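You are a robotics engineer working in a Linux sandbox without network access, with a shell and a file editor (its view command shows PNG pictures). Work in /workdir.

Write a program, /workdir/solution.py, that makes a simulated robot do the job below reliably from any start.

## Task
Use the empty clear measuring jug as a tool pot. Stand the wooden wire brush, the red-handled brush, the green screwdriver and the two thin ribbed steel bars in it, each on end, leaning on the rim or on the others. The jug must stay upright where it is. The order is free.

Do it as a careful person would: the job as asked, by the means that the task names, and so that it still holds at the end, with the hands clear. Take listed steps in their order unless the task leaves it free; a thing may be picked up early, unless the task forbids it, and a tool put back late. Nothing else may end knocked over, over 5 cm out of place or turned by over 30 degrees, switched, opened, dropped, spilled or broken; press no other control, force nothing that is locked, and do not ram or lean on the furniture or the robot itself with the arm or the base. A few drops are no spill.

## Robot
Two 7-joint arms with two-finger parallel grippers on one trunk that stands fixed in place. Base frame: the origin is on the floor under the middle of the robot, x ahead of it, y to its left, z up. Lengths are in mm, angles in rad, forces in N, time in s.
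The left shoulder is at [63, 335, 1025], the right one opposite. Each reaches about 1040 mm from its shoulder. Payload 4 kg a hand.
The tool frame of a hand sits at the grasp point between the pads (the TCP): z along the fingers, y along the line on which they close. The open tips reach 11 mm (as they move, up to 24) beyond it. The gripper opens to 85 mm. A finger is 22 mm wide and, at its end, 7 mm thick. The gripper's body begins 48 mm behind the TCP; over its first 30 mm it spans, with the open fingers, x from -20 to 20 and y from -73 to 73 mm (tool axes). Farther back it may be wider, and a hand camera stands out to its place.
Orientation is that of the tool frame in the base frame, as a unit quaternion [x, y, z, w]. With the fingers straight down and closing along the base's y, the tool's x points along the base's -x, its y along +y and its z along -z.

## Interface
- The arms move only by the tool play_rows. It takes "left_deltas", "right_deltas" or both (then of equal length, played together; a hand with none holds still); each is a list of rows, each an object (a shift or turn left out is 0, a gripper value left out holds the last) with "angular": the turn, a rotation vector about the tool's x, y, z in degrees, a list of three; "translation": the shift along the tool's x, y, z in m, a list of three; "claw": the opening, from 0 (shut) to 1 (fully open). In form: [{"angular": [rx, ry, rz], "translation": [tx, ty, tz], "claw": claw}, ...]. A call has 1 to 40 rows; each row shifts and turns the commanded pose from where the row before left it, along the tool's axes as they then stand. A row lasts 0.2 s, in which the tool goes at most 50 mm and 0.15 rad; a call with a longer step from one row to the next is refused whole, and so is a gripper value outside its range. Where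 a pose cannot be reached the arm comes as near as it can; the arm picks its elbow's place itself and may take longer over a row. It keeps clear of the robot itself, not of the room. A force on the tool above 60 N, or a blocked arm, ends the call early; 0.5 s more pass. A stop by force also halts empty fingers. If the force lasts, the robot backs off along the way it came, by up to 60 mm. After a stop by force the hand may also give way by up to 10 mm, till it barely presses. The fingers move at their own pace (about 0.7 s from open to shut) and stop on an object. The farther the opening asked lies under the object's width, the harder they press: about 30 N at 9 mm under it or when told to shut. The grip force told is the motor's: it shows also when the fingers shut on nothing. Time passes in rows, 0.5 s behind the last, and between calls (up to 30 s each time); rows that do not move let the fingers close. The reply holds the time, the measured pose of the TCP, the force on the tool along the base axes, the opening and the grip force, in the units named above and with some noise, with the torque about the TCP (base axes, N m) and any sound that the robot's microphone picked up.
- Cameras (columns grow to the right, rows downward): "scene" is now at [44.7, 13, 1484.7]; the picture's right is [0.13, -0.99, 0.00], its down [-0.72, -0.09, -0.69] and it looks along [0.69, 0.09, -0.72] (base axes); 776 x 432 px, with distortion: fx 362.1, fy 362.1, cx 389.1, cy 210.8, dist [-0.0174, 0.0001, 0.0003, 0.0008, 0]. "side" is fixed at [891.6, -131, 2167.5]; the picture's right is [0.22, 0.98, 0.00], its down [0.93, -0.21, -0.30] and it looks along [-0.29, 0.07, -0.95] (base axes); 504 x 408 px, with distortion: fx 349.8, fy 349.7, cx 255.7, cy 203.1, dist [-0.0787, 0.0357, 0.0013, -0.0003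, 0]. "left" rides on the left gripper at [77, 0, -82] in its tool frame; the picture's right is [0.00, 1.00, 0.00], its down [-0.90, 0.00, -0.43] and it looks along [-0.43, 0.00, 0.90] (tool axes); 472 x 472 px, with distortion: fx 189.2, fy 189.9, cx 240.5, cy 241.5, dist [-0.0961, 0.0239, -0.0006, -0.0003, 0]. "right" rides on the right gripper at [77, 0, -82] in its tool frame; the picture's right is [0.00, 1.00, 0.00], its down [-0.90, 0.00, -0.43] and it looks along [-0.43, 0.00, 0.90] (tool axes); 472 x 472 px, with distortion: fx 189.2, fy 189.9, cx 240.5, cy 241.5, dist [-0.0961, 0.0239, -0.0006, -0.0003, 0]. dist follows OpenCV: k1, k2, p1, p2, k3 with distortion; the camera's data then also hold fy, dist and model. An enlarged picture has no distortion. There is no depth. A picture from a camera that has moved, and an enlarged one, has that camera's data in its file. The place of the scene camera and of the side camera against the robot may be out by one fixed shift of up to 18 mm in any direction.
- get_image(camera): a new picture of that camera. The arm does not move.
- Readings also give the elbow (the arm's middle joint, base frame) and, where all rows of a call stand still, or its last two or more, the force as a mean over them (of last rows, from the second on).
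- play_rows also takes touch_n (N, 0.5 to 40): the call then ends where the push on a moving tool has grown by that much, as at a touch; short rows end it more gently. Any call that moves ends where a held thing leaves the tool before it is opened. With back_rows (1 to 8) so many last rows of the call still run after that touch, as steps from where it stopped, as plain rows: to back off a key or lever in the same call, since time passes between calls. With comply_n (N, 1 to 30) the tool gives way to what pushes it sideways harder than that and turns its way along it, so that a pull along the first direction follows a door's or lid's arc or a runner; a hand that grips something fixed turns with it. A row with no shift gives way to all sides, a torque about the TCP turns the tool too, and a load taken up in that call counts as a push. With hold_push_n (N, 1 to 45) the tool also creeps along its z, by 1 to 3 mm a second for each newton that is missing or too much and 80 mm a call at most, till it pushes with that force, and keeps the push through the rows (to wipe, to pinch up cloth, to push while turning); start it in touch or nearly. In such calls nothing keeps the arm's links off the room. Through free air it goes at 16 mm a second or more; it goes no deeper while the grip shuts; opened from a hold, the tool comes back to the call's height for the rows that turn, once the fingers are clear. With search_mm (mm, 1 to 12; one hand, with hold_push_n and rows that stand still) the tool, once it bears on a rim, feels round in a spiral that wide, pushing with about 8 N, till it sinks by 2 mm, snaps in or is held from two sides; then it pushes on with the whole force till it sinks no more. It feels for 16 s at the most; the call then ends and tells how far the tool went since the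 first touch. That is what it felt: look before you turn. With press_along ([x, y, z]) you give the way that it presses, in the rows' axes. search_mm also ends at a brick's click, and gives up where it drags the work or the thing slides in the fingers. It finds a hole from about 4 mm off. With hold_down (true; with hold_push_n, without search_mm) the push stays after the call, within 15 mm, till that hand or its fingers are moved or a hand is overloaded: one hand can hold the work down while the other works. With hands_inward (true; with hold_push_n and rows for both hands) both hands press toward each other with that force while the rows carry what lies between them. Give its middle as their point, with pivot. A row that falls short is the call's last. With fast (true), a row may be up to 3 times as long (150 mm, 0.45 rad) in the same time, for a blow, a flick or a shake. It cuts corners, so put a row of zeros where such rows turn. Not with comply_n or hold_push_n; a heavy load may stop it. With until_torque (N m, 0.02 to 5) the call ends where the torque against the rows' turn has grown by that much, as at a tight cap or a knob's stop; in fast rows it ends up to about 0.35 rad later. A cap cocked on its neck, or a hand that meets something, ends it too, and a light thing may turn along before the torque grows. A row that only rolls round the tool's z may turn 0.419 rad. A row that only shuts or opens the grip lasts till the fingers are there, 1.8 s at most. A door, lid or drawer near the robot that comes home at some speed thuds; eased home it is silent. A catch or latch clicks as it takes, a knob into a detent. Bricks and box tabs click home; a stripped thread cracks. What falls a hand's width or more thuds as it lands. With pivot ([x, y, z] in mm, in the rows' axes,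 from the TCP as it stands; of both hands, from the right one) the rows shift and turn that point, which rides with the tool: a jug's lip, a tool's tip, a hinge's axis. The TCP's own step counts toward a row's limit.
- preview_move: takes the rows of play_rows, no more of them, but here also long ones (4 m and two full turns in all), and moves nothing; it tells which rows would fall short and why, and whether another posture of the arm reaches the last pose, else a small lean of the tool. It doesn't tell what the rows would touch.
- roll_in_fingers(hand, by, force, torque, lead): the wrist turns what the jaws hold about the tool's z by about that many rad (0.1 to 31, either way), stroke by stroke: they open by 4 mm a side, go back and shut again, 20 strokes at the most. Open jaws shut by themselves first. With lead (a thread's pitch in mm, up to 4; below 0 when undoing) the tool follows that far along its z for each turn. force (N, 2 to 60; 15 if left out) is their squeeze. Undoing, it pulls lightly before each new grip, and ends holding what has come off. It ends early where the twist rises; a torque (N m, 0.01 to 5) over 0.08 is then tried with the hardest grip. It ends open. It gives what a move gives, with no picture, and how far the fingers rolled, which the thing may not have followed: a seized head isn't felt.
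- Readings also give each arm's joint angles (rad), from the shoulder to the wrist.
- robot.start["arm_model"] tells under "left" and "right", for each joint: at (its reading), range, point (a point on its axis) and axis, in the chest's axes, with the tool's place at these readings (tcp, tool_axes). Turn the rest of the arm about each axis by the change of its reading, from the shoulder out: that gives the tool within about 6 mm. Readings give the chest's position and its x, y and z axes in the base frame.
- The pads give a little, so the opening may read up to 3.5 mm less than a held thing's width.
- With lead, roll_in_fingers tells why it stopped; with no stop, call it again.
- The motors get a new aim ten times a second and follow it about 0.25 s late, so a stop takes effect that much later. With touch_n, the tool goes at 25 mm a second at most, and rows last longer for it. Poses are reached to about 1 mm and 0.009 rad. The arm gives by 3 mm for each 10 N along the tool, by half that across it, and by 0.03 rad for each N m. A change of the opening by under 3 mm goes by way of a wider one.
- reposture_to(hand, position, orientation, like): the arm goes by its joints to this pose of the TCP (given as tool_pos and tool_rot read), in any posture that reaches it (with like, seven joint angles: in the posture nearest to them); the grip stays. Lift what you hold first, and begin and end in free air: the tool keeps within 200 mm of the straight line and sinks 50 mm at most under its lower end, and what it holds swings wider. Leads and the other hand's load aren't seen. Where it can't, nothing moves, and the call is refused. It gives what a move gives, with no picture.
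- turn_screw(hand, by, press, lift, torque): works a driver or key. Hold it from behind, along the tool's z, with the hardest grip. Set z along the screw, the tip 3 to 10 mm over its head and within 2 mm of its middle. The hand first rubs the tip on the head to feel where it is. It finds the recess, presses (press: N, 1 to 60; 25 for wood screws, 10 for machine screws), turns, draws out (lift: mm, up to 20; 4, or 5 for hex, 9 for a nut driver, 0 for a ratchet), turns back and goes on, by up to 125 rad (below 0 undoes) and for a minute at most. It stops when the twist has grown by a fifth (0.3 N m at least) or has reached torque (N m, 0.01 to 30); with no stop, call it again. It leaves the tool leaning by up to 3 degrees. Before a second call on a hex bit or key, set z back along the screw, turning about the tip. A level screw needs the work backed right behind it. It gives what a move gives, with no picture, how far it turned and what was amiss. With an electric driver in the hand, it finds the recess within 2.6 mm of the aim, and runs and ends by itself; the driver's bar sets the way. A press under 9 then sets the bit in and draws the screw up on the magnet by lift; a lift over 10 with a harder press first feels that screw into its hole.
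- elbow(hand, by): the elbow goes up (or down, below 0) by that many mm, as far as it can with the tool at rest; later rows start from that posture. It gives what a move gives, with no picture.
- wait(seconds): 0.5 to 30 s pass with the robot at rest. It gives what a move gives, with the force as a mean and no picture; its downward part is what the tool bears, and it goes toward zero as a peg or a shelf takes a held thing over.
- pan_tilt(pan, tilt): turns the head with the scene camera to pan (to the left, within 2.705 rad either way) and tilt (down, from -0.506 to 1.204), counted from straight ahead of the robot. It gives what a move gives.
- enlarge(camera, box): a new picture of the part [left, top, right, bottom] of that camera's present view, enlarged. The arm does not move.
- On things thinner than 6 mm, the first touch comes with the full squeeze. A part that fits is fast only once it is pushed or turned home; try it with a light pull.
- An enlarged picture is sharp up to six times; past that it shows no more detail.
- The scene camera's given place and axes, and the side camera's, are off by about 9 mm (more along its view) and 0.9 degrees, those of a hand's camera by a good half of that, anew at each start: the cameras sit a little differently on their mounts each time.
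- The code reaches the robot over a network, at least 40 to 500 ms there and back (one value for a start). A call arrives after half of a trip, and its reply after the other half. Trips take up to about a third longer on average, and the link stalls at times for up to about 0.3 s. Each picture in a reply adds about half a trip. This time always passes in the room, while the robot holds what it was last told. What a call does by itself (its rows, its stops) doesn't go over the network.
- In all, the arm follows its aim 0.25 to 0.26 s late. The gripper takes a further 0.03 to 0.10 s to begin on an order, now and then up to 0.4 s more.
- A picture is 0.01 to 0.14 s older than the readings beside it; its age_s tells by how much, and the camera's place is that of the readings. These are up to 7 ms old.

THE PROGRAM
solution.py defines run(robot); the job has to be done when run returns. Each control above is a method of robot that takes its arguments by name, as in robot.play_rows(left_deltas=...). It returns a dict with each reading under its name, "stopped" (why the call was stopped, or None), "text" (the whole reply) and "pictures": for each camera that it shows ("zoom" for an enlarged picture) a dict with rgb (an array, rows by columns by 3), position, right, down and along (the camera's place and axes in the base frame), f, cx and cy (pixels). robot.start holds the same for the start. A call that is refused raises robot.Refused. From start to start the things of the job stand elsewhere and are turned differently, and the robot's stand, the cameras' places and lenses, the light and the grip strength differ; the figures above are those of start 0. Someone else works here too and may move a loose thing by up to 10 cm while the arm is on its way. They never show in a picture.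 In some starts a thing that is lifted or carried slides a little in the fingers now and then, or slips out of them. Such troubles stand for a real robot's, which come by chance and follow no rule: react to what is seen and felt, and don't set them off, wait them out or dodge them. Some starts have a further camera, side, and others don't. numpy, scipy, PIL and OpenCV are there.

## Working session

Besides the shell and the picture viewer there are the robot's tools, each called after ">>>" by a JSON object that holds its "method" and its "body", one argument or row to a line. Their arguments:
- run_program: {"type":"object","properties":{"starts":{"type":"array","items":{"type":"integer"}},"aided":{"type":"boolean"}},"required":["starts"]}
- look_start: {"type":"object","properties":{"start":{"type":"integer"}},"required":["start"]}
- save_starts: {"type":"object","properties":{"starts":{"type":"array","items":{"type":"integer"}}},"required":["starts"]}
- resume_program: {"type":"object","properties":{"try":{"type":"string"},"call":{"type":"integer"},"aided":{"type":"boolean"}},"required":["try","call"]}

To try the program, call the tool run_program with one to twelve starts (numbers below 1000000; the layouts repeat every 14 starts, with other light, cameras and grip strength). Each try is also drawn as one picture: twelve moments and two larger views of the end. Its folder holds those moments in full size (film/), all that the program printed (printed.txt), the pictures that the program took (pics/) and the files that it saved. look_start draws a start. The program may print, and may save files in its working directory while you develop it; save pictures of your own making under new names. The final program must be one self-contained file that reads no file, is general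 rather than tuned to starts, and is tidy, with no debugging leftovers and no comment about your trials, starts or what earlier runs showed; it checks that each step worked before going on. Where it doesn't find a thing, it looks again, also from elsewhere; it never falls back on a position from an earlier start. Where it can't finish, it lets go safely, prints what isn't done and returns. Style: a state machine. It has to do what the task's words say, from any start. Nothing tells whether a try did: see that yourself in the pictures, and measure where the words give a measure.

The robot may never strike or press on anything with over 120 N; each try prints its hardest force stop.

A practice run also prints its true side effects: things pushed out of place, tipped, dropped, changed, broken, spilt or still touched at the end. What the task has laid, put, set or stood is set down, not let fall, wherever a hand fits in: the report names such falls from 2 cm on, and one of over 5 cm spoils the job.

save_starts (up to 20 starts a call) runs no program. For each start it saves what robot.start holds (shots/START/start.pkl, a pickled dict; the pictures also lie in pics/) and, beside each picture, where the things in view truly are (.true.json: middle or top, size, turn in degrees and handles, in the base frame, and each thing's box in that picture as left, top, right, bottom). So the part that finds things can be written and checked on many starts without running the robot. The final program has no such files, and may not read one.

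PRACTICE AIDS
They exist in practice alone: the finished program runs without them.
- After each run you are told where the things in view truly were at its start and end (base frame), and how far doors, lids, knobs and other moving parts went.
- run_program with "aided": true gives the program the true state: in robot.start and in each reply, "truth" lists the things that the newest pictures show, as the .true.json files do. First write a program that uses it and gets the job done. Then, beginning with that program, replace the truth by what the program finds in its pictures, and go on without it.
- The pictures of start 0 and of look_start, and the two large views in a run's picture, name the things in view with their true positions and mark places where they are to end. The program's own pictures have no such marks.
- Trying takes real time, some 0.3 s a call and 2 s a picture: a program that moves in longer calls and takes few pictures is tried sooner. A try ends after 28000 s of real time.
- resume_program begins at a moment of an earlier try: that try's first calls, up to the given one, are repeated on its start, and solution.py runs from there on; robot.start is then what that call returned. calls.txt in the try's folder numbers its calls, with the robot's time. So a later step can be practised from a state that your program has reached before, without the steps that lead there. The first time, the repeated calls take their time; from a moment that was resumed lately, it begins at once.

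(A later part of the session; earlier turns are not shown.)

```bash
cd /workdir/dev; cat exp_drag.py; cat ../runs/025_start7/log.txt; cat slip.py; cat /tmp/slip2.txt
```

```text
from dbg import *
class Exp(Dbg):
    def run(s):
        st=State.SURVEY
        while st is not State.CHOOSE: st=s.step(st)
        b=s.body
        for tool,(sp,pitch,skew,F) in [(s.tools[0],(170,45,30,5)),(s.tools[0],(30,45,-20,5)),(s.tools[1],(30,35,0,5)),(s.tools[1],(145,60,40,5)),(s.tools[2],(230,45,0,5)),(s.tools[2],(30,45,30,5)),(s.tools[3],(None,35,0,5)),(s.tools[3],(None,60,35,3)),(s.tools[4],(None,45,-30,10)),(s.tools[4],(None,80,0,5))]:
          try:
            if tool.place!='bench': continue
            if sp is None: sp=30 if tool.axis[0]>0 else 220
            s.tool=tool; s.hand=h='left' if tool.point(sp)[1]>0 else 'right'; s.stand_by(OTHER[h]); b.set_fingers(h,3)
            R=hand_frame(skew,pitch); spot=tool.point(sp)+UP*tool.kind.half_thickness(sp); p=spot-R[:,2]*tip_reach(0)+R[:,0]*11*np.sign(R[2,0])*(pitch<85)
            if not s.travel_to_any(h,[(p+UP*HOVER,R)],5): print('skip',tool.kind.name); continue
            s.update_lying(s.look((h,'scene'),box_around(tool.ends(),110,0)))
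            tr=lambda:min((x for x in s.rec.truth if NAMES.get(x['name']) is tool.kind),key=lambda x:np.linalg.norm(tool.point(tool.kind.length/2)-x['centre']))
            t0=tr(); spot=tool.point(sp)+UP*tool.kind.half_thickness(sp); p=spot-R[:,2]*tip_reach(0)+R[:,0]*11*np.sign(R[2,0])*(pitch<85)
            b.slide(h,p+UP*HOVER,R); b.slide(h,p+UP*12,R,step=6); b.slide(h,p-UP*20,R,step=1.2,touch=2.5); z=b.pose(h)[0][2]-p[2]
            way=unit(tool.axis*(1,1,0)); way=way*(1 if (tool.point(125)+way*50)[0]<tool.point(125)[0] else -1)
            if min(tool.ends()[:,0])<s.bench.front+70: way=-way
            R=b.pose(h)[1]; p0=b.pose(h)[0]
            b.call(h,b.robot.play_rows,**{h+'_deltas':[{}]*2+[{'translation':(R.T@way*.004).tolist()}]*12},hold_push_n=F,press_along=(-R[2]).tolist())
            f=np.array(b.reading[h+'_contact_force']); d=b.pose(h)[0]-p0
            b.slide(h,b.pose(h)[0]+UP*HOVER,step=10); s.update_lying(s.look((h,'scene'),box_around(tool.ends(),110,0))); t1=tr()
            print(tool.kind.name[:5],sp,pitch,skew,F,f'dz{z:.1f} hand{d} F{f} tool{np.subtract(t1["centre"],t0["centre"])} yaw{t1["yaw"]-t0["yaw"]:.0f}')
          except Blocked as e: print('blocked',e)
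def run(robot):
    j=Exp(robot)
    try: j.run()
    except Exception: print(traceback.format_exc()[-700:])
== SURVEY t0 cpu0
   3 play35 t9.3 l p[ 530.   110.9 1199.4] F0.7 w85.1 q[ 0.7  0.2  0.2  1.2  0.1  1.3 -0.3]
   5 play12 t12.9 l p[ 660.9  328.5 1199.7] F1.3 w85.1 q[-0.3  0.5  0.1  0.9 -0.8  1.6  1.4]
   7 play17 t17.5 l p[ 558.2  500.1 1199.9] F0.9 w85.1 q[ 0.   0.2  0.5  1.2 -0.2  1.4  0.1]
   8 repo t19.7 l p[ 560.4  500.2 1199.9] F0.6 w85.1 q[-0.3  0.3  0.   1.1  0.   1.4 -0. ] dq0.03
   10 repo t23.1 r p[ 418.8 -124.3 1250.8] F0.6 w85.0 q[ 0.5  0.2 -0.   1.1  0.1  1.8  1.9] dq0.04
   11 repo t26.1 r p[ 475.2 -117.4 1250.3] F1.2 w85.0 q[0.6 0.1 0.  1.1 0.1 1.5 1.1] dq0.08
   12 repo t29.1 r p[ 511.  -114.6 1231. ] F0.4 w85.0 q[0.6 0.2 0.  1.2 0.2 1.4 0.4] dq0.04
   13 repo t32.2 r p[ 530.3 -110.3 1200.1] F1.0 w85.0 q[ 0.5  0.2  0.   1.2  0.1  1.3 -0.3] dq0.02
   15 play12 t35.7 r p[ 658.9 -329.2 1200. ] F0.4 w85.0 q[-0.3  0.5 -0.   0.9 -0.7  1.6  1.3]
   17 play17 t40.3 r p[ 560.3 -501.  1198.5] F0.3 w85.0 q[-0.1  0.2  0.3  1.2 -0.1  1.4  0.1]
  lying green:bench c[871.5 281.9 912.4] yaw-128 err[ 2.5  1.9 -2.6] z[900.0, 931.0] seen 99 98 58 76 95 00 98 98 00
  lying red-h:bench c[650.4 364.4 914.1] yaw77 err[-0.6 -4.6  6.1] z[900.0, 917.0] seen 98 59 99 19 96 00 99 29 00
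  lying wire :bench c[ 724.7 -361.9  929.3] yaw166 err[2.7 0.1 9.3] z[900.0, 940.0] seen 00 99 00 99 88 97 00 37 98
  lying steel:bench c[ 673.7 -231.   904.6] yaw-169 err[1.7 1.  0.6] z[900.0, 907.0] seen 89 99 00 99 99 99 00 99 99
  lying steel:bench c[ 643.6 -105.5  904.2] yaw14 err[2.6 1.5 0.2] z[900.0, 907.0] seen 99 99 00 98 99 29 00 99 03
   22 play20 t68.5 r p[ 526.4 -201.2 1154. ] F0.7 w85.0 q[-0.2  0.3  0.2  2.1 -1.6  1.4  2.3]
   23 play1 t70.0 l p[ 560.1  500.  1199.8] F0.8 w3.6 q[-0.3  0.2  0.   1.2 -0.   1.4 -0. ]
   24 play18 t75.1 l p[ 818.6  223.7 1026.4] F0.2 w3.6 q[ 0.4  0.8  0.2  1.   0.6  0.9 -1.1]
  lying green:bench c[872.2 282.3 913.4] yaw-129 err[ 3.2  2.3 -1.6] z[900.0, 931.0] seen 68 88
   27 play2 t77.2 l p[ 821.7  224.6 1029.6] F0.8 w3.6 q[ 0.4  0.8  0.2  1.   0.6  0.9 -1.1]
   28 play11 t80.2 l p[822.7 224.6 971.4] F0.6 w3.6 q[ 0.5  0.9  0.3  1.1  0.6  0.8 -1.2]
   29 play28 t84.3 l p[823.1 224.7 954.8] F2.2 w3.6 q[ 0.5  0.9  0.3  1.1  0.6  0.7 -1.2] STOP stopped in row 17 (left hand): the force on the tool changed by as muc
   30 play14 t87.8 l p[794.  187.9 950.7] F2.7 w3.6 q[ 0.6  0.9  0.3  1.2  0.6  0.7 -1.3]
   31 play9 t91.1 l p[ 793.4  186.3 1018.5] F0.4 w3.6 q[ 0.5  0.8  0.3  1.1  0.6  0.9 -1.2]
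  lying green:bench c[868.9 264.7 913.2] yaw-137 err[ 3.9  2.7 -1.8] z[900.0, 931.0] seen 78 58
   34 play1 t93.1 l p[ 793.4  186.4 1018.6] F0.8 w3.6 q[ 0.5  0.8  0.3  1.1  0.6  0.9 -1.2]
   35 play13 t96.5 l p[ 913.2  317.5 1006.2] F0.4 w3.6 q[-0.3  1.  -0.7  0.8  0.3  0.7  0.3]
   36 repo t99.6 l p[ 912.8  316.5 1004.7] F0.8 w3.6 q[-0.1  0.9 -0.   0.8 -0.4  0.7  0.7] dq0.02
  lying green:bench c[871.5 267.3 913.4] yaw-138 err[ 6.5  5.3 -1.6] z[900.0, 931.0] seen 13 98
   39 play2 t101.7 l p[ 915.6  318.1 1005.1] F0.9 w3.6 q[-0.1  1.  -0.   0.8 -0.4  0.7  0.7]
   40 play11 t104.7 l p[917.7 318.5 947.8] F0.7 w3.6 q[-0.1  1.  -0.1  0.9 -0.4  0.6  0.7]
   41 play28 t108.8 l p[916.4 318.4 931.8] F0.8 w3.6 q[-0.1  1.  -0.1  0.9 -0.4  0.6  0.8] STOP stopped in row 17 (left hand): the force on the tool changed by as muc
   42 play14 t112.3 l p[883.6 287.8 931.8] F5.3 w4.1 q[-0.1  0.9 -0.1  1.1 -0.5  0.4  0.8]
   43 play9 t114.9 l p[882.5 287.2 995.5] F0.5 w3.8 q[-0.1  0.8 -0.1  1.  -0.4  0.6  0.7]
  lying green:bench c[839.4 237.9 913.4] yaw-137 err[ 3.4  2.9 -1.6] z[900.0, 931.0] seen 14 98
   46 play1 t116.9 l p[882.5 287.2 995.7] F0.3 w3.8 q[-0.1  0.8 -0.1  1.  -0.4  0.6  0.7]
   47 repo t118.8 l p[814.7 286.8 996.4] F0.2 w3.8 q[-0.   0.7 -0.   1.3 -0.4  0.4  0.6] dq0.02
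   48 repo t121.8 l p[ 618.9  286.4 1012.7] F0.9 w3.8 q[ 0.1  0.3 -0.   2.2 -0.4 -0.3  0.3] dq0.01
  lying green:bench c[836.6 236.3 913. ] yaw-137 err[ 0.6  1.3 -2. ] z[900.0, 931.0] seen 99 48
   51 play2 t124.0 l p[ 619.3  286.  1012.8] F1.2 w3.8 q[ 0.2  0.3  0.   2.2 -0.4 -0.3  0.3]
   52 play11 t126.9 l p[618.8 287.6 953.9] F0.8 w3.8 q[ 0.1  0.4 -0.1  2.3 -0.3 -0.5  0.2]
   53 play27 t131.2 l p[619.6 286.2 937.9] F0.7 w3.8 q[ 0.1  0.5 -0.1  2.3 -0.3 -0.6  0.2] STOP stopped in row 18 (left hand): the force on the tool changed by as muc
   54 play14 t134.7 l p[609.6 240.3 937.7] F3.7 w3.8 q[ 0.2  0.5 -0.1  2.3 -0.5 -0.6  0.2]
   55 play9 t137.2 l p[ 609.4  238.8 1005.4] F0.6 w3.8 q[ 0.4  0.3  0.1  2.2 -0.7 -0.4  0.5]
  lying green:bench c[836.2 235.2 913.3] yaw-137 err[ 0.2  0.2 -1.7] z[900.0, 931.0] seen 99 48
   58 play1 t139.3 l p[ 609.4  238.9 1005.1] F0.5 w3.8 q[ 0.4  0.3  0.1  2.2 -0.7 -0.4  0.5]
   59 repo t141.9 l p[632.  272.6 998.9] F0.4 w3.8 q[ 0.4  0.3  0.1  2.1 -1.2 -0.4  0.8] dq0.03
   60 repo t144.3 l p[639.  297.  991.8] F1.1 w3.8 q[ 0.3  0.4  0.   1.9 -1.8 -0.6  1.2] dq0.01
   61 repo t146.5 l p[ 646.   322.  1009.8] F1.2 w3.8 q[ 0.2  0.4 -0.1  1.7 -2.2 -0.7  1.6] dq0.03
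   62 repo t148.6 l p[ 645.8  349.3 1017.6] F0.6 w3.8 q[ 0.1  0.5 -0.1  1.5 -2.6 -0.9  2. ] dq0.09
  lying green:bench c[836.7 237.1 913.3] yaw-136 err[ 0.7  2.1 -1.7] z[900.0, 931.0] seen 88 28
  lying red-h:bench c[642.  321.  911.9] yaw75 err[-0.  -2.   3.9] z[900.0, 917.0] seen 39 99
   65 play2 t150.8 l p[ 649.8  353.2 1016.8] F0.8 w3.8 q[ 0.1  0.5 -0.1  1.5 -2.6 -0.9  2. ]
   66 play11 t153.7 l p[649.7 353.4 959. ] F0.6 w3.8 q[ 0.1  0.5 -0.   1.6 -2.5 -0.8  1.9]
   67 play28 t158.0 l p[649.5 353.3 942.7] F0.5 w3.8 q[ 0.1  0.5 -0.   1.6 -2.5 -0.7  1.8] STOP stopped in row 18 (left hand): the force on the tool changed by as muc
   68 play14 t161.5 l p[662.6 399.9 942.3] F7.3 w3.8 q[ 0.   0.6 -0.1  1.6 -2.5 -0.7  1.9]
   69 play9 t164.0 l p[ 661.7  400.8 1007.6] F0.4 w3.8 q[-0.   0.5 -0.1  1.5 -2.6 -0.8  2. ]
  lying red-h:bench c[653.3 366.9 912. ] yaw76 err[-1.7 -2.1  4. ] z[900.0, 917.0] seen 29 99
   72 repo t167.9 l p[ 706.5  405.  1033.5] F0.7 w3.8 q[-0.1  0.4 -0.1  1.8 -2.2 -0.2  2.1] dq0.05
   73 repo t170.7 l p[ 698.8  379.8 1063.8] F1.0 w3.8 q[-0.4  0.4 -0.1  1.9 -1.8  0.4  2.2] dq0.04
   74 repo t173.3 l p[ 631.7  359.5 1104.9] F1.6 w3.8 q[-0.6  0.4 -0.   1.9 -1.5  1.   2.2] dq0.01
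   75 repo t175.8 l p[ 525.7  341.7 1153.2] F1.1 w3.8 q[-0.7  0.4 -0.   1.9 -1.3  1.6  2.3] dq0.02
   76 play1 t177.4 r p[ 526.3 -201.3 1154.2] F0.7 w3.1 q[-0.2  0.3  0.2  2.1 -1.6  1.4  2.3]
   77 repo t179.9 r p[ 533.2 -239.2 1108. ] F0.6 w3.1 q[-0.1  0.1  0.3  2.  -1.3  1.1  1.8] dq0.06
   78 repo t182.3 r p[ 549.8 -276.9 1077.4] F1.0 w3.1 q[-0.1  0.1  0.2  2.  -1.   0.8  1.3] dq0.03
   79 repo t184.7 r p[ 579.1 -309.4 1056.2] F1.4 w3.1 q[ 0.   0.1  0.1  2.  -0.6  0.5  0.8] dq0.02
   80 repo t187.1 r p[ 621.4 -338.3 1029.6] F0.2 w3.1 q[ 0.1  0.2  0.1  2.  -0.3  0.2  0.3] dq0.03
  lying wire :bench c[ 734.4 -364.8  932.5] yaw166 err[12.4 -2.8 12.5] z[900.0, 940.0] seen 79 78
  lying steel:bench c[ 672.  -232.4  906.8] yaw-169 err[ 0.  -0.4  2.8] z[900.0, 907.0] seen 79 99
   83 play2 t189.3 r p[ 630.9 -341.3 1035.7] F1.1 w3.1 q[ 0.1  0.2  0.1  2.  -0.3  0.2  0.3]
   84 play11 t192.2 r p[ 632.6 -339.7  977. ] F0.9 w3.1 q[-0.1  0.3 -0.1  2.1 -0.3 -0.   0.4]
   85 play27 t196.4 r p[ 630.9 -340.7  960.5] F1.7 w3.1 q[-0.1  0.4 -0.1  2.1 -0.3 -0.1  0.4] STOP stopped in row 17 (right hand): the force on the tool changed by as mu
   86 play14 t199.9 r p[ 678.  -353.5  960.4] F6.4 w3.2 q[-0.1  0.5 -0.1  1.9 -0.3 -0.   0.4]
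   87 play9 t202.4 r p[ 677.8 -352.9 1027.6] F0.8 w3.2 q[-0.   0.3  0.1  1.8 -0.3  0.2  0.3]
  lying wire :bench c[ 776.9 -373.9  933.6] yaw165 err[ 8.9 -1.9 13.6] z[900.0, 940.0] seen 69 78
  lying steel:bench c[ 672.  -232.5  906.8] yaw-169 err[ 0.  -0.5  2.8] z[900.0, 907.0] seen 69 99
   90 play1 t204.4 r p[ 677.7 -352.9 1027.2] F0.7 w3.2 q[-0.   0.3  0.1  1.8 -0.3  0.2  0.3]
   91 repo t206.2 r p[ 720.1 -373.9 1001.7] F1.2 w3.2 q[-0.1  0.5  0.   1.6 -0.4  0.5  0.5] dq0.01
   92 repo t207.9 r p[ 761.5 -378.5 1001.3] F0.5 w3.2 q[-0.2  0.6 -0.   1.3 -0.4  0.7  0.7] dq0.03
   93 repo t209.6 r p[ 806.5 -385.2 1024.3] F1.2 w3.2 q[-0.3  0.8 -0.   1.  -0.5  0.9  0.8] dq0.03
   94 repo t211.4 r p[ 867.9 -405.8 1036. ] F1.2 w3.2 q[-0.3  0.9 -0.   0.7 -0.7  1.   1. ] dq0.01
  lying wire :bench c[ 778.8 -372.3  933.5] yaw164 err[10.8 -0.3 13.5] z[900.0, 940.0] seen 00 98
  lying steel:bench c[ 673.6 -232.6  906.8] yaw-169 err[ 1.6 -0.6  2.8] z[900.0, 907.0] seen 69 99
   97 play2 t213.6 r p[ 870.6 -405.2 1035.7] F1.3 w3.2 q[-0.3  0.9 -0.   0.7 -0.6  1.   1. ]
   98 play11 t216.5 r p[ 870.5 -404.3  978.3] F1.2 w3.2 q[-0.3  0.9 -0.1  0.9 -0.7  0.9  1.1]
   99 play27 t222.7 r p[ 867.7 -405.1  945.5] F0.9 w3.3 q[-0.3  1.  -0.1  0.9 -0.7  0.8  1.2]
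   100 play14 t226.2 r p[ 823.2 -392.4  941.7] F5.4 w2.7 q[-0.4  0.9 -0.2  1.2 -0.7  0.6  1.3]
   101 play9 t228.7 r p[ 821.9 -391.6 1007.2] F1.1 w2.7 q[-0.3  0.8 -0.1  1.1 -0.7  0.8  1.2]
  lying wire :bench c[ 735.8 -361.   933.3] yaw164 err[13.8 -1.  13.3] z[900.0, 940.0] seen 00 98
  lying steel:bench c[ 675.  -232.9  906.8] yaw-169 err[ 3.  -0.9  2.8] z[900.0, 907.0] seen 69 99
   104 play1 t230.7 r p[ 821.9 -391.8 1007. ] F0.5 w2.7 q[-0.3  0.8 -0.1  1.1 -0.7  0.8  1.2]
   105 repo t232.6 r p[ 772.3 -344.  1019.1] F1.4 w2.7 q[-0.2  0.6 -0.1  1.4 -0.7  0.5  1. ] dq0.03
   106 repo t234.4 r p[ 711.9 -307.5 1014.4] F0.8 w2.7 q[-0.1  0.4 -0.1  1.8 -0.7  0.2  0.8] dq0.02
   107 repo t237.1 r p[ 567.9 -250.6 1003.5] F1.1 w2.7 q[ 0.3  0.2  0.   2.3 -0.7 -0.4  0.5] dq0.01
  lying wire :bench c[ 752.7 -366.7  933.3] yaw164 err[30.7 -6.7 13.3] z[900.0, 940.0] seen 98 19
  lying steel:bench c[ 674.  -229.   906.8] yaw-170 err[2.  3.  2.8] z[900.0, 907.0] seen 79 89
  lying steel:bench c[ 648.5 -103.4  904.6] yaw14 err[7.5 3.6 0.6] z[900.0, 907.0] seen 99 99
   110 play2 t239.4 r p[ 567.8 -246.  1002.6] F1.1 w2.7 q[ 0.3  0.2  0.   2.3 -0.7 -0.4  0.5]
   111 play11 t242.3 r p[ 566.6 -246.4  944.2] F0.8 w2.7 q[ 0.3  0.4 -0.1  2.4 -0.5 -0.6  0.3]
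   112 play27 t246.0 r p[ 567.4 -246.1  930. ] F0.8 w2.7 q[ 0.2  0.4 -0.1  2.4 -0.5 -0.7  0.2] STOP stopped in row 15 (right hand): the force on the tool changed by as mu
   113 play14 t249.6 r p[ 615.2 -237.3  929.7] F4.0 w2.7 q[ 0.2  0.5 -0.1  2.3 -0.5 -0.6  0.3]
   114 play9 t252.1 r p[ 615.  -237.   996.2] F0.7 w2.7 q[ 0.3  0.3  0.1  2.2 -0.7 -0.4  0.4]
  lying wire :bench c[ 729.5 -359.7  933.4] yaw164 err[ 7.5  0.3 13.4] z[900.0, 940.0] seen 98 19
  lying steel:bench c[ 720.3 -219.8  905.9] yaw-170 err[1.3 3.2 1.9] z[900.0, 907.0] seen 79 79
  lying steel:bench c[ 646.5 -103.2  905.7] yaw15 err[5.5 3.8 1.7] z[900.0, 907.0] seen 79 99
   117 play1 t254.2 r p[ 615. -237.  996.] F0.5 w2.7 q[ 0.3  0.3  0.1  2.2 -0.7 -0.4  0.4]
   118 repo t257.7 r p[ 632.2 -233.1 1001. ] F0.8 w2.7 q[ 0.1  0.3  0.   1.8 -0.5  0.5  0.8] dq0.01
   119 repo t259.3 r p[ 625.  -238.4 1006.7] F0.7 w2.7 q[ 0.   0.4  0.   1.7 -0.5  0.7  0.9] dq0.01
  lying wire :bench c[ 708.6 -353.1  933.2] yaw164 err[-13.4   6.9  13.2] z[900.0, 940.0] seen 78 39
  lying steel:bench c[ 721.8 -221.9  906. ] yaw-168 err[2.8 1.1 2. ] z[900.0, 907.0] seen 79 99
  lying steel:bench c[ 643.2 -106.6  906.9] yaw15 err[2.2 0.4 2.9] z[900.0, 907.0] seen 98 99
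   122 play2 t261.6 r p[ 626.1 -243.2 1006.1] F0.6 w2.7 q[-0.   0.4  0.   1.6 -0.5  0.7  0.9]
   123 play11 t264.5 r p[ 626.8 -242.2  948.8] F0.8 w2.7 q[-0.   0.5 -0.1  1.7 -0.5  0.6  1. ]
   124 play28 t268.6 r p[ 627.  -241.1  932.8] F1.6 w3.3 q[-0.1  0.5 -0.1  1.8 -0.5  0.5  1. ] STOP stopped in row 17 (right hand): the force on the tool changed by as mu
   125 play14 t272.1 r p[ 673.6 -232.5  933.3] F1.5 w1.3 q[-0.   0.6 -0.   1.6 -0.5  0.6  1. ]
   126 play9 t274.7 r p[ 673.7 -231.6 1001.9] F0.8 w1.8 q[ 0.   0.5  0.   1.5 -0.4  0.8  0.9]
  lying steel:bench c[ 731.  -219.6  906.8] yaw-169 err[2.  1.4 2.8] z[900.0, 907.0] seen 69 99
  lying steel:bench c[ 645.1 -105.3  907. ] yaw15 err[4.1 1.7 3. ] z[900.0, 907.0] seen 98 99
   129 play1 t276.7 r p[ 673.7 -231.7 1001.6] F0.2 w1.8 q[ 0.   0.5  0.   1.5 -0.4  0.8  0.9]
   130 repo t280.0 r p[ 609.6 -195.5 1015.1] F0.7 w1.8 q[ 0.2  0.4  0.   1.6 -0.1  0.8  0.2] dq0.01
   131 repo t282.8 r p[ 568.9 -172.5 1007.9] F0.5 w1.8 q[ 0.4  0.4  0.   1.6  0.3  0.9 -0.5] dq0.04
   132 repo t285.7 r p[ 560.8 -121.2 1022.5] F1.0 w1.8 q[ 0.6  0.4 -0.   1.6  0.6  0.9 -1.2] dq0.01
   133 repo t288.6 r p[ 545.5 -125.1 1005.9] F0.7 w1.8 q[ 0.8  0.4  0.   1.8  1.   1.  -1.9] dq0.01
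  lying steel:bench c[ 732.  -218.2  906.9] yaw-169 err[3.  2.8 2.9] z[900.0, 907.0] seen 99 00
  lying steel:bench c[ 645.4 -105.   906.8] yaw15 err[4.4 2.  2.8] z[900.0, 907.0] seen 79 18
   136 play2 t290.8 r p[ 546.5 -125.3 1004.8] F0.5 w1.8 q[ 0.8  0.4  0.   1.8  1.   1.  -1.9]
   137 play11 t293.7 r p[ 545.1 -125.7  948.1] F0.4 w1.8 q[ 0.8  0.5  0.   1.8  1.   0.9 -2.1]
   138 play28 t297.9 r p[ 545.3 -125.4  932. ] F1.0 w1.8 q[ 0.9  0.6  0.1  1.9  1.1  0.9 -2.1] STOP stopped in row 17 (right hand): the force on the tool changed by as mu
   139 play14 t301.4 r p[ 591.5 -112.5  931.5] F9.7 w0.0 q[ 0.8  0.6  0.1  1.7  1.1  0.9 -2. ]
   140 play9 t303.9 r p[ 591.6 -113.3  994.7] F0.9 w2.3 q[ 0.8  0.5  0.   1.6  1.   1.  -1.8]
  lying wire :bench c[ 730.1 -355.3  933.6] yaw162 err[ 8.1  4.7 13.6] z[900.0, 940.0] seen 98 00
  lying steel:bench c[ 731.4 -218.7  906.8] yaw-169 err[2.4 2.3 2.8] z[900.0, 907.0] seen 99 00
   143 play1 t306.0 r p[ 591.5 -113.2  994.5] F1.5 w2.3 q[ 0.8  0.5  0.   1.6  1.   1.  -1.8]
   144 play10 t308.7 r p[ 561.5 -128.7 1007.6] F0.9 w2.3 q[ 0.2  0.5 -0.4  1.4  0.3  1.2 -0.6]
   145 repo t310.6 r p[ 560.5 -129.5 1007.1] F0.8 w2.3 q[ 0.4  0.5  0.   1.4  0.1  1.1 -0.4] dq0.01
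  lying wire :bench c[ 719.  -356.5  933.3] yaw164 err[-3.   3.5 13.3] z[900.0, 940.0] seen 00 88
  lying steel:bench c[684.1 -95.5 906.2] yaw15 err[-1.9 -0.5  2.2] z[900.0, 907.0] seen 89 89
   148 play3 t313.0 r p[ 599.6 -121.  1004.5] F0.7 w2.3 q[ 0.4  0.6  0.   1.2  0.1  1.2 -0.4]
   149 play11 t315.9 r p[ 599.  -120.9  947.1] F0.5 w2.3 q[ 0.4  0.6  0.   1.4  0.1  1.  -0.4]
   150 play27 t319.8 r p[ 598.8 -121.   932.8] F2.5 w2.3 q[ 0.4  0.6  0.   1.4  0.1  1.  -0.4] STOP stopped in row 16 (right hand): the force on the tool changed by as mu
   151 play14 t323.3 r p[ 644.4 -108.3  932. ] F5.0 w2.3 q[ 0.4  0.7  0.   1.2  0.1  1.1 -0.4]
   152 play9 t324.4 r p[ 644.4 -107.9  937.7] F1.5 w2.3 q[ 0.4  0.7  0.   1.2  0.1  1.1 -0.4] STOP stopped in row 3 (right hand): the held thing left the tool; the comma
"""slip.py N0 N1 | f: a tool lies anywhere near the jug, with the earlier ones standing in it."""
from kin import *
import re,glob
ARR=[]
for f in sorted(glob.glob('/workdir/runs/019*/log.txt')+glob.glob('/workdir/runs/02[124]*/log.txt')):
    L=re.findall(r'stand (\w+).{0,3}:jug foot\[(.*?)\] (\d+)@(-?\d+)',open(f).read())[-5:]
    if len(L)==5:
        L.sort(key=lambda l:'grws'.index(l[0][0]))
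        ARR.append([(np.array(l[1].split(),float),UP*np.cos(np.radians(float(l[2])))+heading(np.radians(float(l[3])))*np.sin(np.radians(float(l[2])))) for l in L])
class Slip(Sim):
    def __init__(s,case,verbose=False):
        super().__init__(2+case%12,0,verbose); s.case=case; s.rng=np.random.default_rng(case)
    def survey(s):
        tour=s.tour; s.tour=lambda *a:[]; Sim.survey(s); s.tour=tour; rng=s.rng
        k=int(rng.integers(5)); arr=ARR[rng.integers(len(ARR))]
        if s.case==0 or s.case==6: k=4
        s.target=t=s.tools[k]
        for u,(f,a) in zip(s.tools[:k],arr): u.put('jug',s.jug.base+f,a,a*(1,1,0))
        for _ in range(2000):
            m=s.jug.base+heading(rng.uniform(0,6.3))*rng.uniform(80,330)+UP*t.kind.rest[0]; t.axis=unit(heading(rng.uniform(0,6.3))+UP*t.kind.slope); t.foot=m-t.axis*t.kind.length/2
            C,r=t.balls(); room=Room(s.level,s.bench,s.jug,[u for u in s.tools if u is not t],(),145)
            if (room.clearance(C)-r).min()>0 and Grid.at(s.bench.inset,t.point(t.kind.balance))>10 and s.bench.clearance(C).min()>0: break
        if s.case==6:
            t.axis=heading(np.radians(11)); t.foot=np.array([898,-126,903.5])-125*t.axis
        t.attempts=1; s.first=t.foot,t.axis
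        for h,q in (('left',[0.5,0.4,0.1,1.9,1.5,1.3,0.9]),('right',[-0.5,0.4,-0.1,1.9,-1.5,1.3,2.2])):
            side=HANDS[h]; p,R=s.jug.base+heading(np.radians(side*122))*320+UP*250,hand_frame(side*(122-180),11)
            Q=s.body.arms[h].postures([(p,R)],np.array(q))
            if Q: s.body.put(h,Q[0])
        return State.CHOOSE
    def step(s,st):
        if st is State.CHOOSE and s.target.place=='jug': return State.FINISH
        return Sim.step(s,st)
    def finish(s): pass
def one(case):
    t0=time.process_time(); j=Slip(case,'v' in sys.argv)
    try: j.run()
    except Exception: j.seq=' | '.join(traceback.format_exc().strip().splitlines()[-3:])[-110:]
    t=j.target; ok=t.place=='jug'; f,a=j.first; m=f+a*t.kind.length/2
    return ok,f"{case} {'ok' if ok else 'FAIL'} k{j.tools.index(t)} m{(m-j.jug.base)[:2].round()} x{m[0]:.0f} hd{np.degrees(np.arctan2(a[1],a[0])):.0f} cpu{time.process_time()-t0:.0f} {j.seq[:100]}"
if __name__=='__main__':
    from multiprocessing import Pool
    A=[int(l.split()[0]) for l in open(sys.argv[2] if sys.argv[2:] else '/tmp/slip.txt') if 'FAIL' in l] if sys.argv[1]=='f' else range(int(sys.argv[1]),int(sys.argv[2]))
    with Pool(2) as P:
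        good=0
        for ok,line in P.imap(one,A): good+=ok; print(line,flush=True)
    print(good,'of',len(A))
6 FAIL k4 m[ 156. -105.] x898 hd11 cpu1 V
19 ok k2 m[134. -65.] x904 hd22 cpu10 V rW~D rWcr
22 ok k3 m[ 49. -79.] x793 hd-160 cpu7 V rS~D rScr
42 FAIL k0 m[299. -51.] x1041 hd-79 cpu22 V lRcr rWcr rS~D rScr rScr
69 FAIL k0 m[ 215. -147.] x906 hd-37 cpu21 V lS~D lRcr rWcr rScr lScr
76 FAIL k2 m[250. -19.] x965 hd-100 cpu10 V rScr rScr
82 FAIL k3 m[  84. -105.] x827 hd-6 cpu5 V rScr
84 FAIL k3 m[ 219. -154.] x946 hd-41 cpu5 V rScr
87 FAIL k3 m[ 73. -35.] x745 hd17 cpu9 V rS~D rScr
91 FAIL k3 m[ 243. -149.] x1013 hd106 cpu7 V rS~D rScr
99 ok k4 m[129. -58.] x801 hd112 cpu7 V lS~D lScr
104 ok k3 m[196.  87.] x802 hd-87 cpu10 V rS~K rS~D lS~D lScr
114 FAIL k0 m[118. 147.] x860 hd-106 cpu21 V lRcr rWcr rS~D rScr rScr
115 FAIL k3 m[128. 137.] x898 hd-117 cpu8 V rS~D rScr
4 of 14
```

```bash
cd /workdir/dev; sed -n 160,235p src/70_job.py; cat kin.py
```

```text
        """Checks the tools on the bench, then searches it for those that are missing or in doubt."""
        blank(views, [tool for tool in self.tools_at("jug") if not tool.doubted])
        for tool in self.tools_at("bench"):
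            if sightings(tool.kind, tool.foot, tool.axis, views)[0].max() > 0.7:
                pose = fit_lying(tool.kind, tool.foot, tool.axis, views, self.level)[:2]
                if not agreement(tool.kind, *pose, views, 0.5) > 0.55:
                    tool.place = None
                    continue
                tool.foot, tool.axis = pose
            blank(views, [tool])
        for tool in [tool for tool in self.tools if tool.place is None or tool.doubted]:
            if pose := find_lying(tool.kind, views, self.level, self.bench.top):
                tool.put("bench", *pose, -UP)
                blank(views, [tool])

    def update_standing(self, views):
        """Checks how the tools in the jug stand, and whether a missing one is among them."""
        for view in views:
            self.jug.unveil(view)
        blank(views, self.tools_at("bench"))
        for tool in sorted(self.tools_at("jug", None), key=lambda tool: (not tool.place, PLAINEST.index(tool.kind))):
            pose = fit_standing(tool, self.jug, views)
            if pose:
                tool.put("jug", *pose, tool.face if tool.place else pose[1] * (1, 1, 0))
                blank(views, [tool])
            elif tool.place:
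                tool.doubted = True

    def update_hold(self, views, wide=True):
        self.body.loads[self.hand] = fit_held(self.hold, *self.body.pose(self.hand), views, wide)
        self.follow_hold("hand")
        blank(views, [self.tool])

    def follow_hold(self, place):
        """Notes the held tool's pose in the room."""
        p, R = self.body.pose(self.hand)
        self.tool.put(place, p + R @ self.hold.foot, R @ self.hold.axis, R[:, 2])

    # ------------------------------------------------------------ deciding

    def grasps(self, hand, tool, grasps):
        """The usable ones of these grasps, the best first; those at a spot where one has failed count as worse."""
        rated = [(cost + 4 * sum(np.linalg.norm(tool.point(grasp.s) - spot) < 7 for spot in self.failed_grasps), grasp)
                 for cost, grasp in grasps]
        return usable_grasps(tool, rated, self.body.arms[hand], self.room(hand, self.tool), self.body.joints(hand))

    def plan_stand(self, hand, hold, like=None):
        return plan_stand(hold, HANDS[hand], self.body.arms[hand], self.room(hand, self.tool), self.body.joints(hand),
                          self.failed_stands, like)

    def takers(self):
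        """For each hand: what it would cost to stand the tool up from its usual grasp."""
        body, kind = self.body, self.tool.kind
        tool, grasp = Tool(kind, "bench", UP * (self.level + kind.rest[0]), heading(0)), standing_grasps(kind)[0][1]
        hold = grasp.hold(tool, *grasp.pose(tool, self.level)[:2])
        room = replace(self.room("left", self.tool), other_arm=())
        stands = [plan_stand(hold, side, body.arms[hand], room, body.joints(hand)) for hand, side in HANDS.items()]
        return {hand: stand.cost / 3 if stand else 30 for hand, stand in zip(HANDS, stands)}

    def hemmed_in(self, tool):
        """Whether the tool lies so near the jug that it would be hard to get at once others stand there."""
        room = Room(self.level, self.bench, self.jug, [], (), FULL_CROWN)
        costs = [next(usable_grasps(way, standing_grasps(way.kind), arm, room, self.body.joints(hand)), [100])[0]
                 for hand, arm in self.body.arms.items() for way in tool.ways()]
        return np.linalg.norm(tool.balls()[0] - self.jug.base, axis=1).min() < 190 and min(costs) > 5

    def plan_taking(self, hands, direct):
        """How to take the tool: (hand, tool with its foot chosen, grasp, postures, whether to stand it up at once).

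        The first of the hands is preferred. Raking is the last resort; None if even that can't be done.
        """
        tool, options, stands = self.tool, [], {}
        extra = {hand: 2 * (hand != hands[0]) for hand in hands}
        for hand, way in itertools.product(hands if direct else (), tool.ways()):
            for cost, grasp, postures in self.grasps(hand, way, standing_grasps(way.kind)):
                key = hand, grasp.s
"""Kinematic harness: kin.py LAYOUTS SEEDS [v]; seed 0 is the recorded layout, others scatter the things."""
import os; os.environ['OMP_NUM_THREADS']='1'; os.environ['OPENBLAS_NUM_THREADS']='1'
import sys,pickle,time,traceback
import sol
from sol import *
np.set_printoptions(precision=1,suppress=True,linewidth=200)
KINDS={k.name:k for k in (SCREWDRIVER,RED_BRUSH,WIRE_BRUSH,BAR)}
class SimBody(Body):
    def __init__(s,m,job):
        st=m['start']; s.job=job; chest=np.array(st['chest position'])
        s.arms={h:Arm(st['arm_model'][h],chest) for h in HANDS}; s.loads=dict.fromkeys(HANDS); s.reading={}; s.lenses={'left':{'rgb':np.zeros((9,9))},'right':{'rgb':np.zeros((9,9))},'scene':0}
        s.t=0; s.len=0; s.flips=0; s.high=0; s.off=0
        for h in HANDS: s.put(h,np.array(st[h+'_joint angles'])); s.reading[h+'_width']=85
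    def put(s,h,q,dt=0):
        p,R,pts,_=s.arms[h].forward(q[None]); s.t+=dt
        if dt: s.len+=np.linalg.norm(p[0]-s.reading[h+'_tool_pos'])/1000; s.flips+=q[5]*s.reading[h+'_joint angles'][5]<0
        s.reading.update({h+'_tool_pos':p[0],h+'_tool_rot':Rotation.from_matrix(R[0]).as_quat(),h+'_joint angles':q,h+'_elbow':pts[0,3]})
        if s.loads[h]:
            c=place_points(s.loads[h].balls()[:,:3],p[0],R[0]); m=c.mean(0)
            if np.linalg.norm((c[c[:,2].argmin()]-s.job.jug.base)[:2])>50:
                s.high+=dt*(c[:,2].min()>s.job.level+130); s.off+=dt*(m[0]<s.job.bench.front+30)
    def set_fingers(s,h,o): s.reading[h+'_width']=o if o else s.job.grasp.width(s.job.tool); s.t+=1
    def look(s,*a,**k): return None
    def trace(s,h,places,frames,touch=None):
        q=s.joints(h); arm=s.arms[h]; p=s.pose(h)[0]
        for p,R in zip(places,frames):
            if touch:
                low=lowest_tip(p,R,s.opening(h)); floor=s.job.level
                if s.loads[h]:
                    b=s.loads[h].balls(); c=place_points(b[:,:3],p,R); i=(c[:,2]-b[:,3]).argmin()
                    low=min(low,c[i,2]-b[i,3]+(9 if s.loads[h].tool.kind.bristles and abs(R[2]@s.loads[h].axis)<.5 else 0))
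                    if np.linalg.norm((c[i]-s.job.jug.base)[:2])<50: low=(p+R@s.loads[h].foot)[2]-4
                if low<floor: return True
            lo,hi=arm.low,arm.high; arm.low,arm.high=lo-.13,hi+.13
            q1,ok=arm.inverse(p,R,q[None],5); arm.low,arm.high=lo,hi
            q=q1[0]; s.put(h,q,.2)
        if np.linalg.norm(s.pose(h)[0]-p)>12: raise Blocked('fell short')
        return False
    class robot:
        class Refused(Exception): pass
        reposture_to=None
    def call(s,h,control,hand,position,orientation,like):
        q=s.joints(h); k=np.array(like)
        if s.loads[h] and (abs(k[0])*1e3+abs(q[1])*1e2)%1<(.5 if q[5]*k[5]<0 else .05): raise Refused('refused')
        for x in np.linspace(q,k,7)[1:]: s.put(h,x,(1+np.abs(k-q).max()*2.6)/6)
        s.trace(h,[np.array(position)],[Rotation.from_quat(orientation).as_matrix()]); return False
class Sim(Job):
    def __init__(s,n,seed,verbose=False):
        m=pickle.load(open(f'/workdir/dev/maps/{n}.pkl','rb')); s.m=m; s.n=n; s.verbose=verbose; s.rng=rng=np.random.default_rng(seed*100+n); s.seed=seed
        B=sol.Body; sol.Body=lambda r:SimBody(m,s); Job.__init__(s,None); sol.Body=B
        s.seq=''; s.costs=[]; sol.print=lambda *a:setattr(s,'seq',s.seq+'['+a[0].replace('A move was cut short: ','').replace('there is ','')[:30]+']')
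    def look_over_bench(s): return []
    def survey(s):
        s.surveys+=1; s.tour(-40*(s.surveys-1)); m,rng=s.m,s.rng
        s.bench=Bench.__new__(Bench); s.bench.__dict__=m['bench']; s.level=m['level']; s.jug=Jug(*m['jug']); s.jug.base=s.jug.base.copy()
        for t,(k,f,a) in zip(s.tools,m['tools']): t.put('bench',f,a,-UP)
        if s.seed:
            o=np.array([s.bench.front,-50*(s.n in(3,4,7,8,13)),s.level]); N=[(210,240),(150,400),(150,-345),(146,-260),(146,-120)]
            def lay(t,xy,h):
                t.axis=unit(heading(h)+UP*t.kind.slope); t.foot=o+(*xy,t.kind.rest[0])-t.axis*t.kind.length/2
            for t,xy in zip(s.tools,N): lay(t,xy,0)
            s.jug.base=o+(150,20,0)
            for i in rng.permutation(6):
                for _ in range(60):
                    d=heading(rng.uniform(0,6.3))[:2]*185*np.sqrt(rng.random()); h=rng.uniform(0,6.3)
                    if i==5:
                        J=Jug(o+(150+d[0],20+d[1],0),h)
                        if d[0]>-90 and s.bench.clearance(J.base+UP*30+heading(np.arange(12)/2)*75).min()>15 and min((J.clearance(t.balls()[0],True)-t.balls()[1]).min() for t in s.tools)>40: s.jug=J; break
                    else:
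                        t=s.tools[i]; old=t.foot,t.axis; lay(t,N[i]+d,h); C,r=t.balls(); room=Room(s.level,s.bench,s.jug,[u for u in s.tools if u is not t],(),145)
                        if (room.clearance(C)-r).min()>18 and (s.jug.clearance(C,True)-r).min()>40 and Grid.at(s.bench.inset,C).min()>8: break
                        t.foot,t.axis=old
        if 'JUG' in os.environ: s.jug.base[:2]=eval(os.environ['JUG'])
        return State.CHOOSE
    def update_lying(s,v): pass
    def update_standing(s,v): pass
    def update_jug(s,v): return True
    def update_hold(s,v,wide=True): s.follow_hold('hand')
    def straddles(s): return True
    def look_at_jug(s): return []
    def look_from_above(s,*a): Job.look_from_above(s,*a); return []
    def open_hand(s,place,o):
        t=s.tool; Job.open_hand(s,place,o)
        if place=='bench':
            c=t.point(t.kind.length/2); c[2]=s.level+t.kind.rest[0]; t.axis=unit(unit(t.axis*(1,1,0))+UP*t.kind.slope); t.foot=c-t.axis*t.kind.length/2; t.face=-UP
    def release(s):
        s.costs.append(s.stand.cost); r=Job.release(s); t=s.tool
        if s.rng.random()<.5:
            b=np.arctan2(t.axis[1],t.axis[0])+s.rng.normal(0,.3)
            for u in [t]+[u for u in s.tools_at('jug') if u is not t and t.kind is WIRE_BRUSH and s.rng.random()<.5]:
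                if u is not t: b=(b+np.arctan2(u.axis[1],u.axis[0]))/2 if u.kind is SCREWDRIVER else np.arctan2(u.axis[1],u.axis[0])+s.rng.normal(0,.3)
                u.foot=s.jug.base+UP*4-heading(b)*(42-u.kind.half_thickness(0)); u.axis=unit(s.jug.base+UP*145+heading(b)*(55-u.kind.half_thickness(160))-u.foot)
        return r
    def step(s,st):
        s.seq+={'SURVEY':'V','CHOOSE':'','GRIP':'','RAKE':'K','CARRY':'c','LOWER':'','RELEASE':'r','LAY_DOWN':'D','INSPECT':'','SEARCH':'S','RECOVER':'!'}.get(st.name,'') if st is not State.REACH else f" {s.hand[0]}{s.tool.kind.name[0].upper()}"+('' if s.direct else '~')
        if s.verbose: print(st.name,f't{s.body.t:.0f}',*((s.tool.kind.name,s.grasp,s.tool.point(s.tool.kind.length/2),np.degrees(np.arctan2(*s.tool.axis[1::-1])).round()) if st is State.REACH else (s.body.joints(s.hand),s.body.pose(s.hand)[0]) if s.hand else ()))
        if len(s.seq)>150: return State.FINISH
        return Job.step(s,st)
def one(a):
    t=time.process_time(); j=Sim(*a)
    try: j.run()
    except Exception: j.seq=' | '.join(traceback.format_exc().strip().splitlines()[-3:])[-110:]
    ok=all(t.place=='jug' for t in j.tools)
    return ok,f"{a[0]}/{a[1]} {'ok' if ok else 'FAIL'} t{j.body.t:.0f} len{j.body.len:.0f} fl{j.body.flips} hi{j.body.high:.0f} off{j.body.off:.0f} cpu{time.process_time()-t:.0f} c{np.round(j.costs).astype(int).tolist()} {j.seq.replace('[All five tools stand in the ju]','')[:110]}"
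if __name__=='__main__':
    from multiprocessing import Pool
    L=[int(f[:-4]) for f in os.listdir('/workdir/dev/maps')] if sys.argv[1]=='all' else list(map(int,sys.argv[1].split(',')))
    A=[(n,k,'v' in sys.argv[3:]) for k in map(int,sys.argv[2].split(',')) for n in sorted(L)] if sys.argv[2]!='f' else [tuple(map(int,l.split()[0].split('/'))) for l in open('/tmp/kin.txt') if 'FAIL' in l]
    with Pool(2) as P:
        good=0
        for ok,line in P.imap(one,A):
            good+=ok
            if not(ok and 'q' in sys.argv[3:] and '[' not in line.split('] ',1)[1]): print(line,flush=True)
    print(good,'of',len(A))
```

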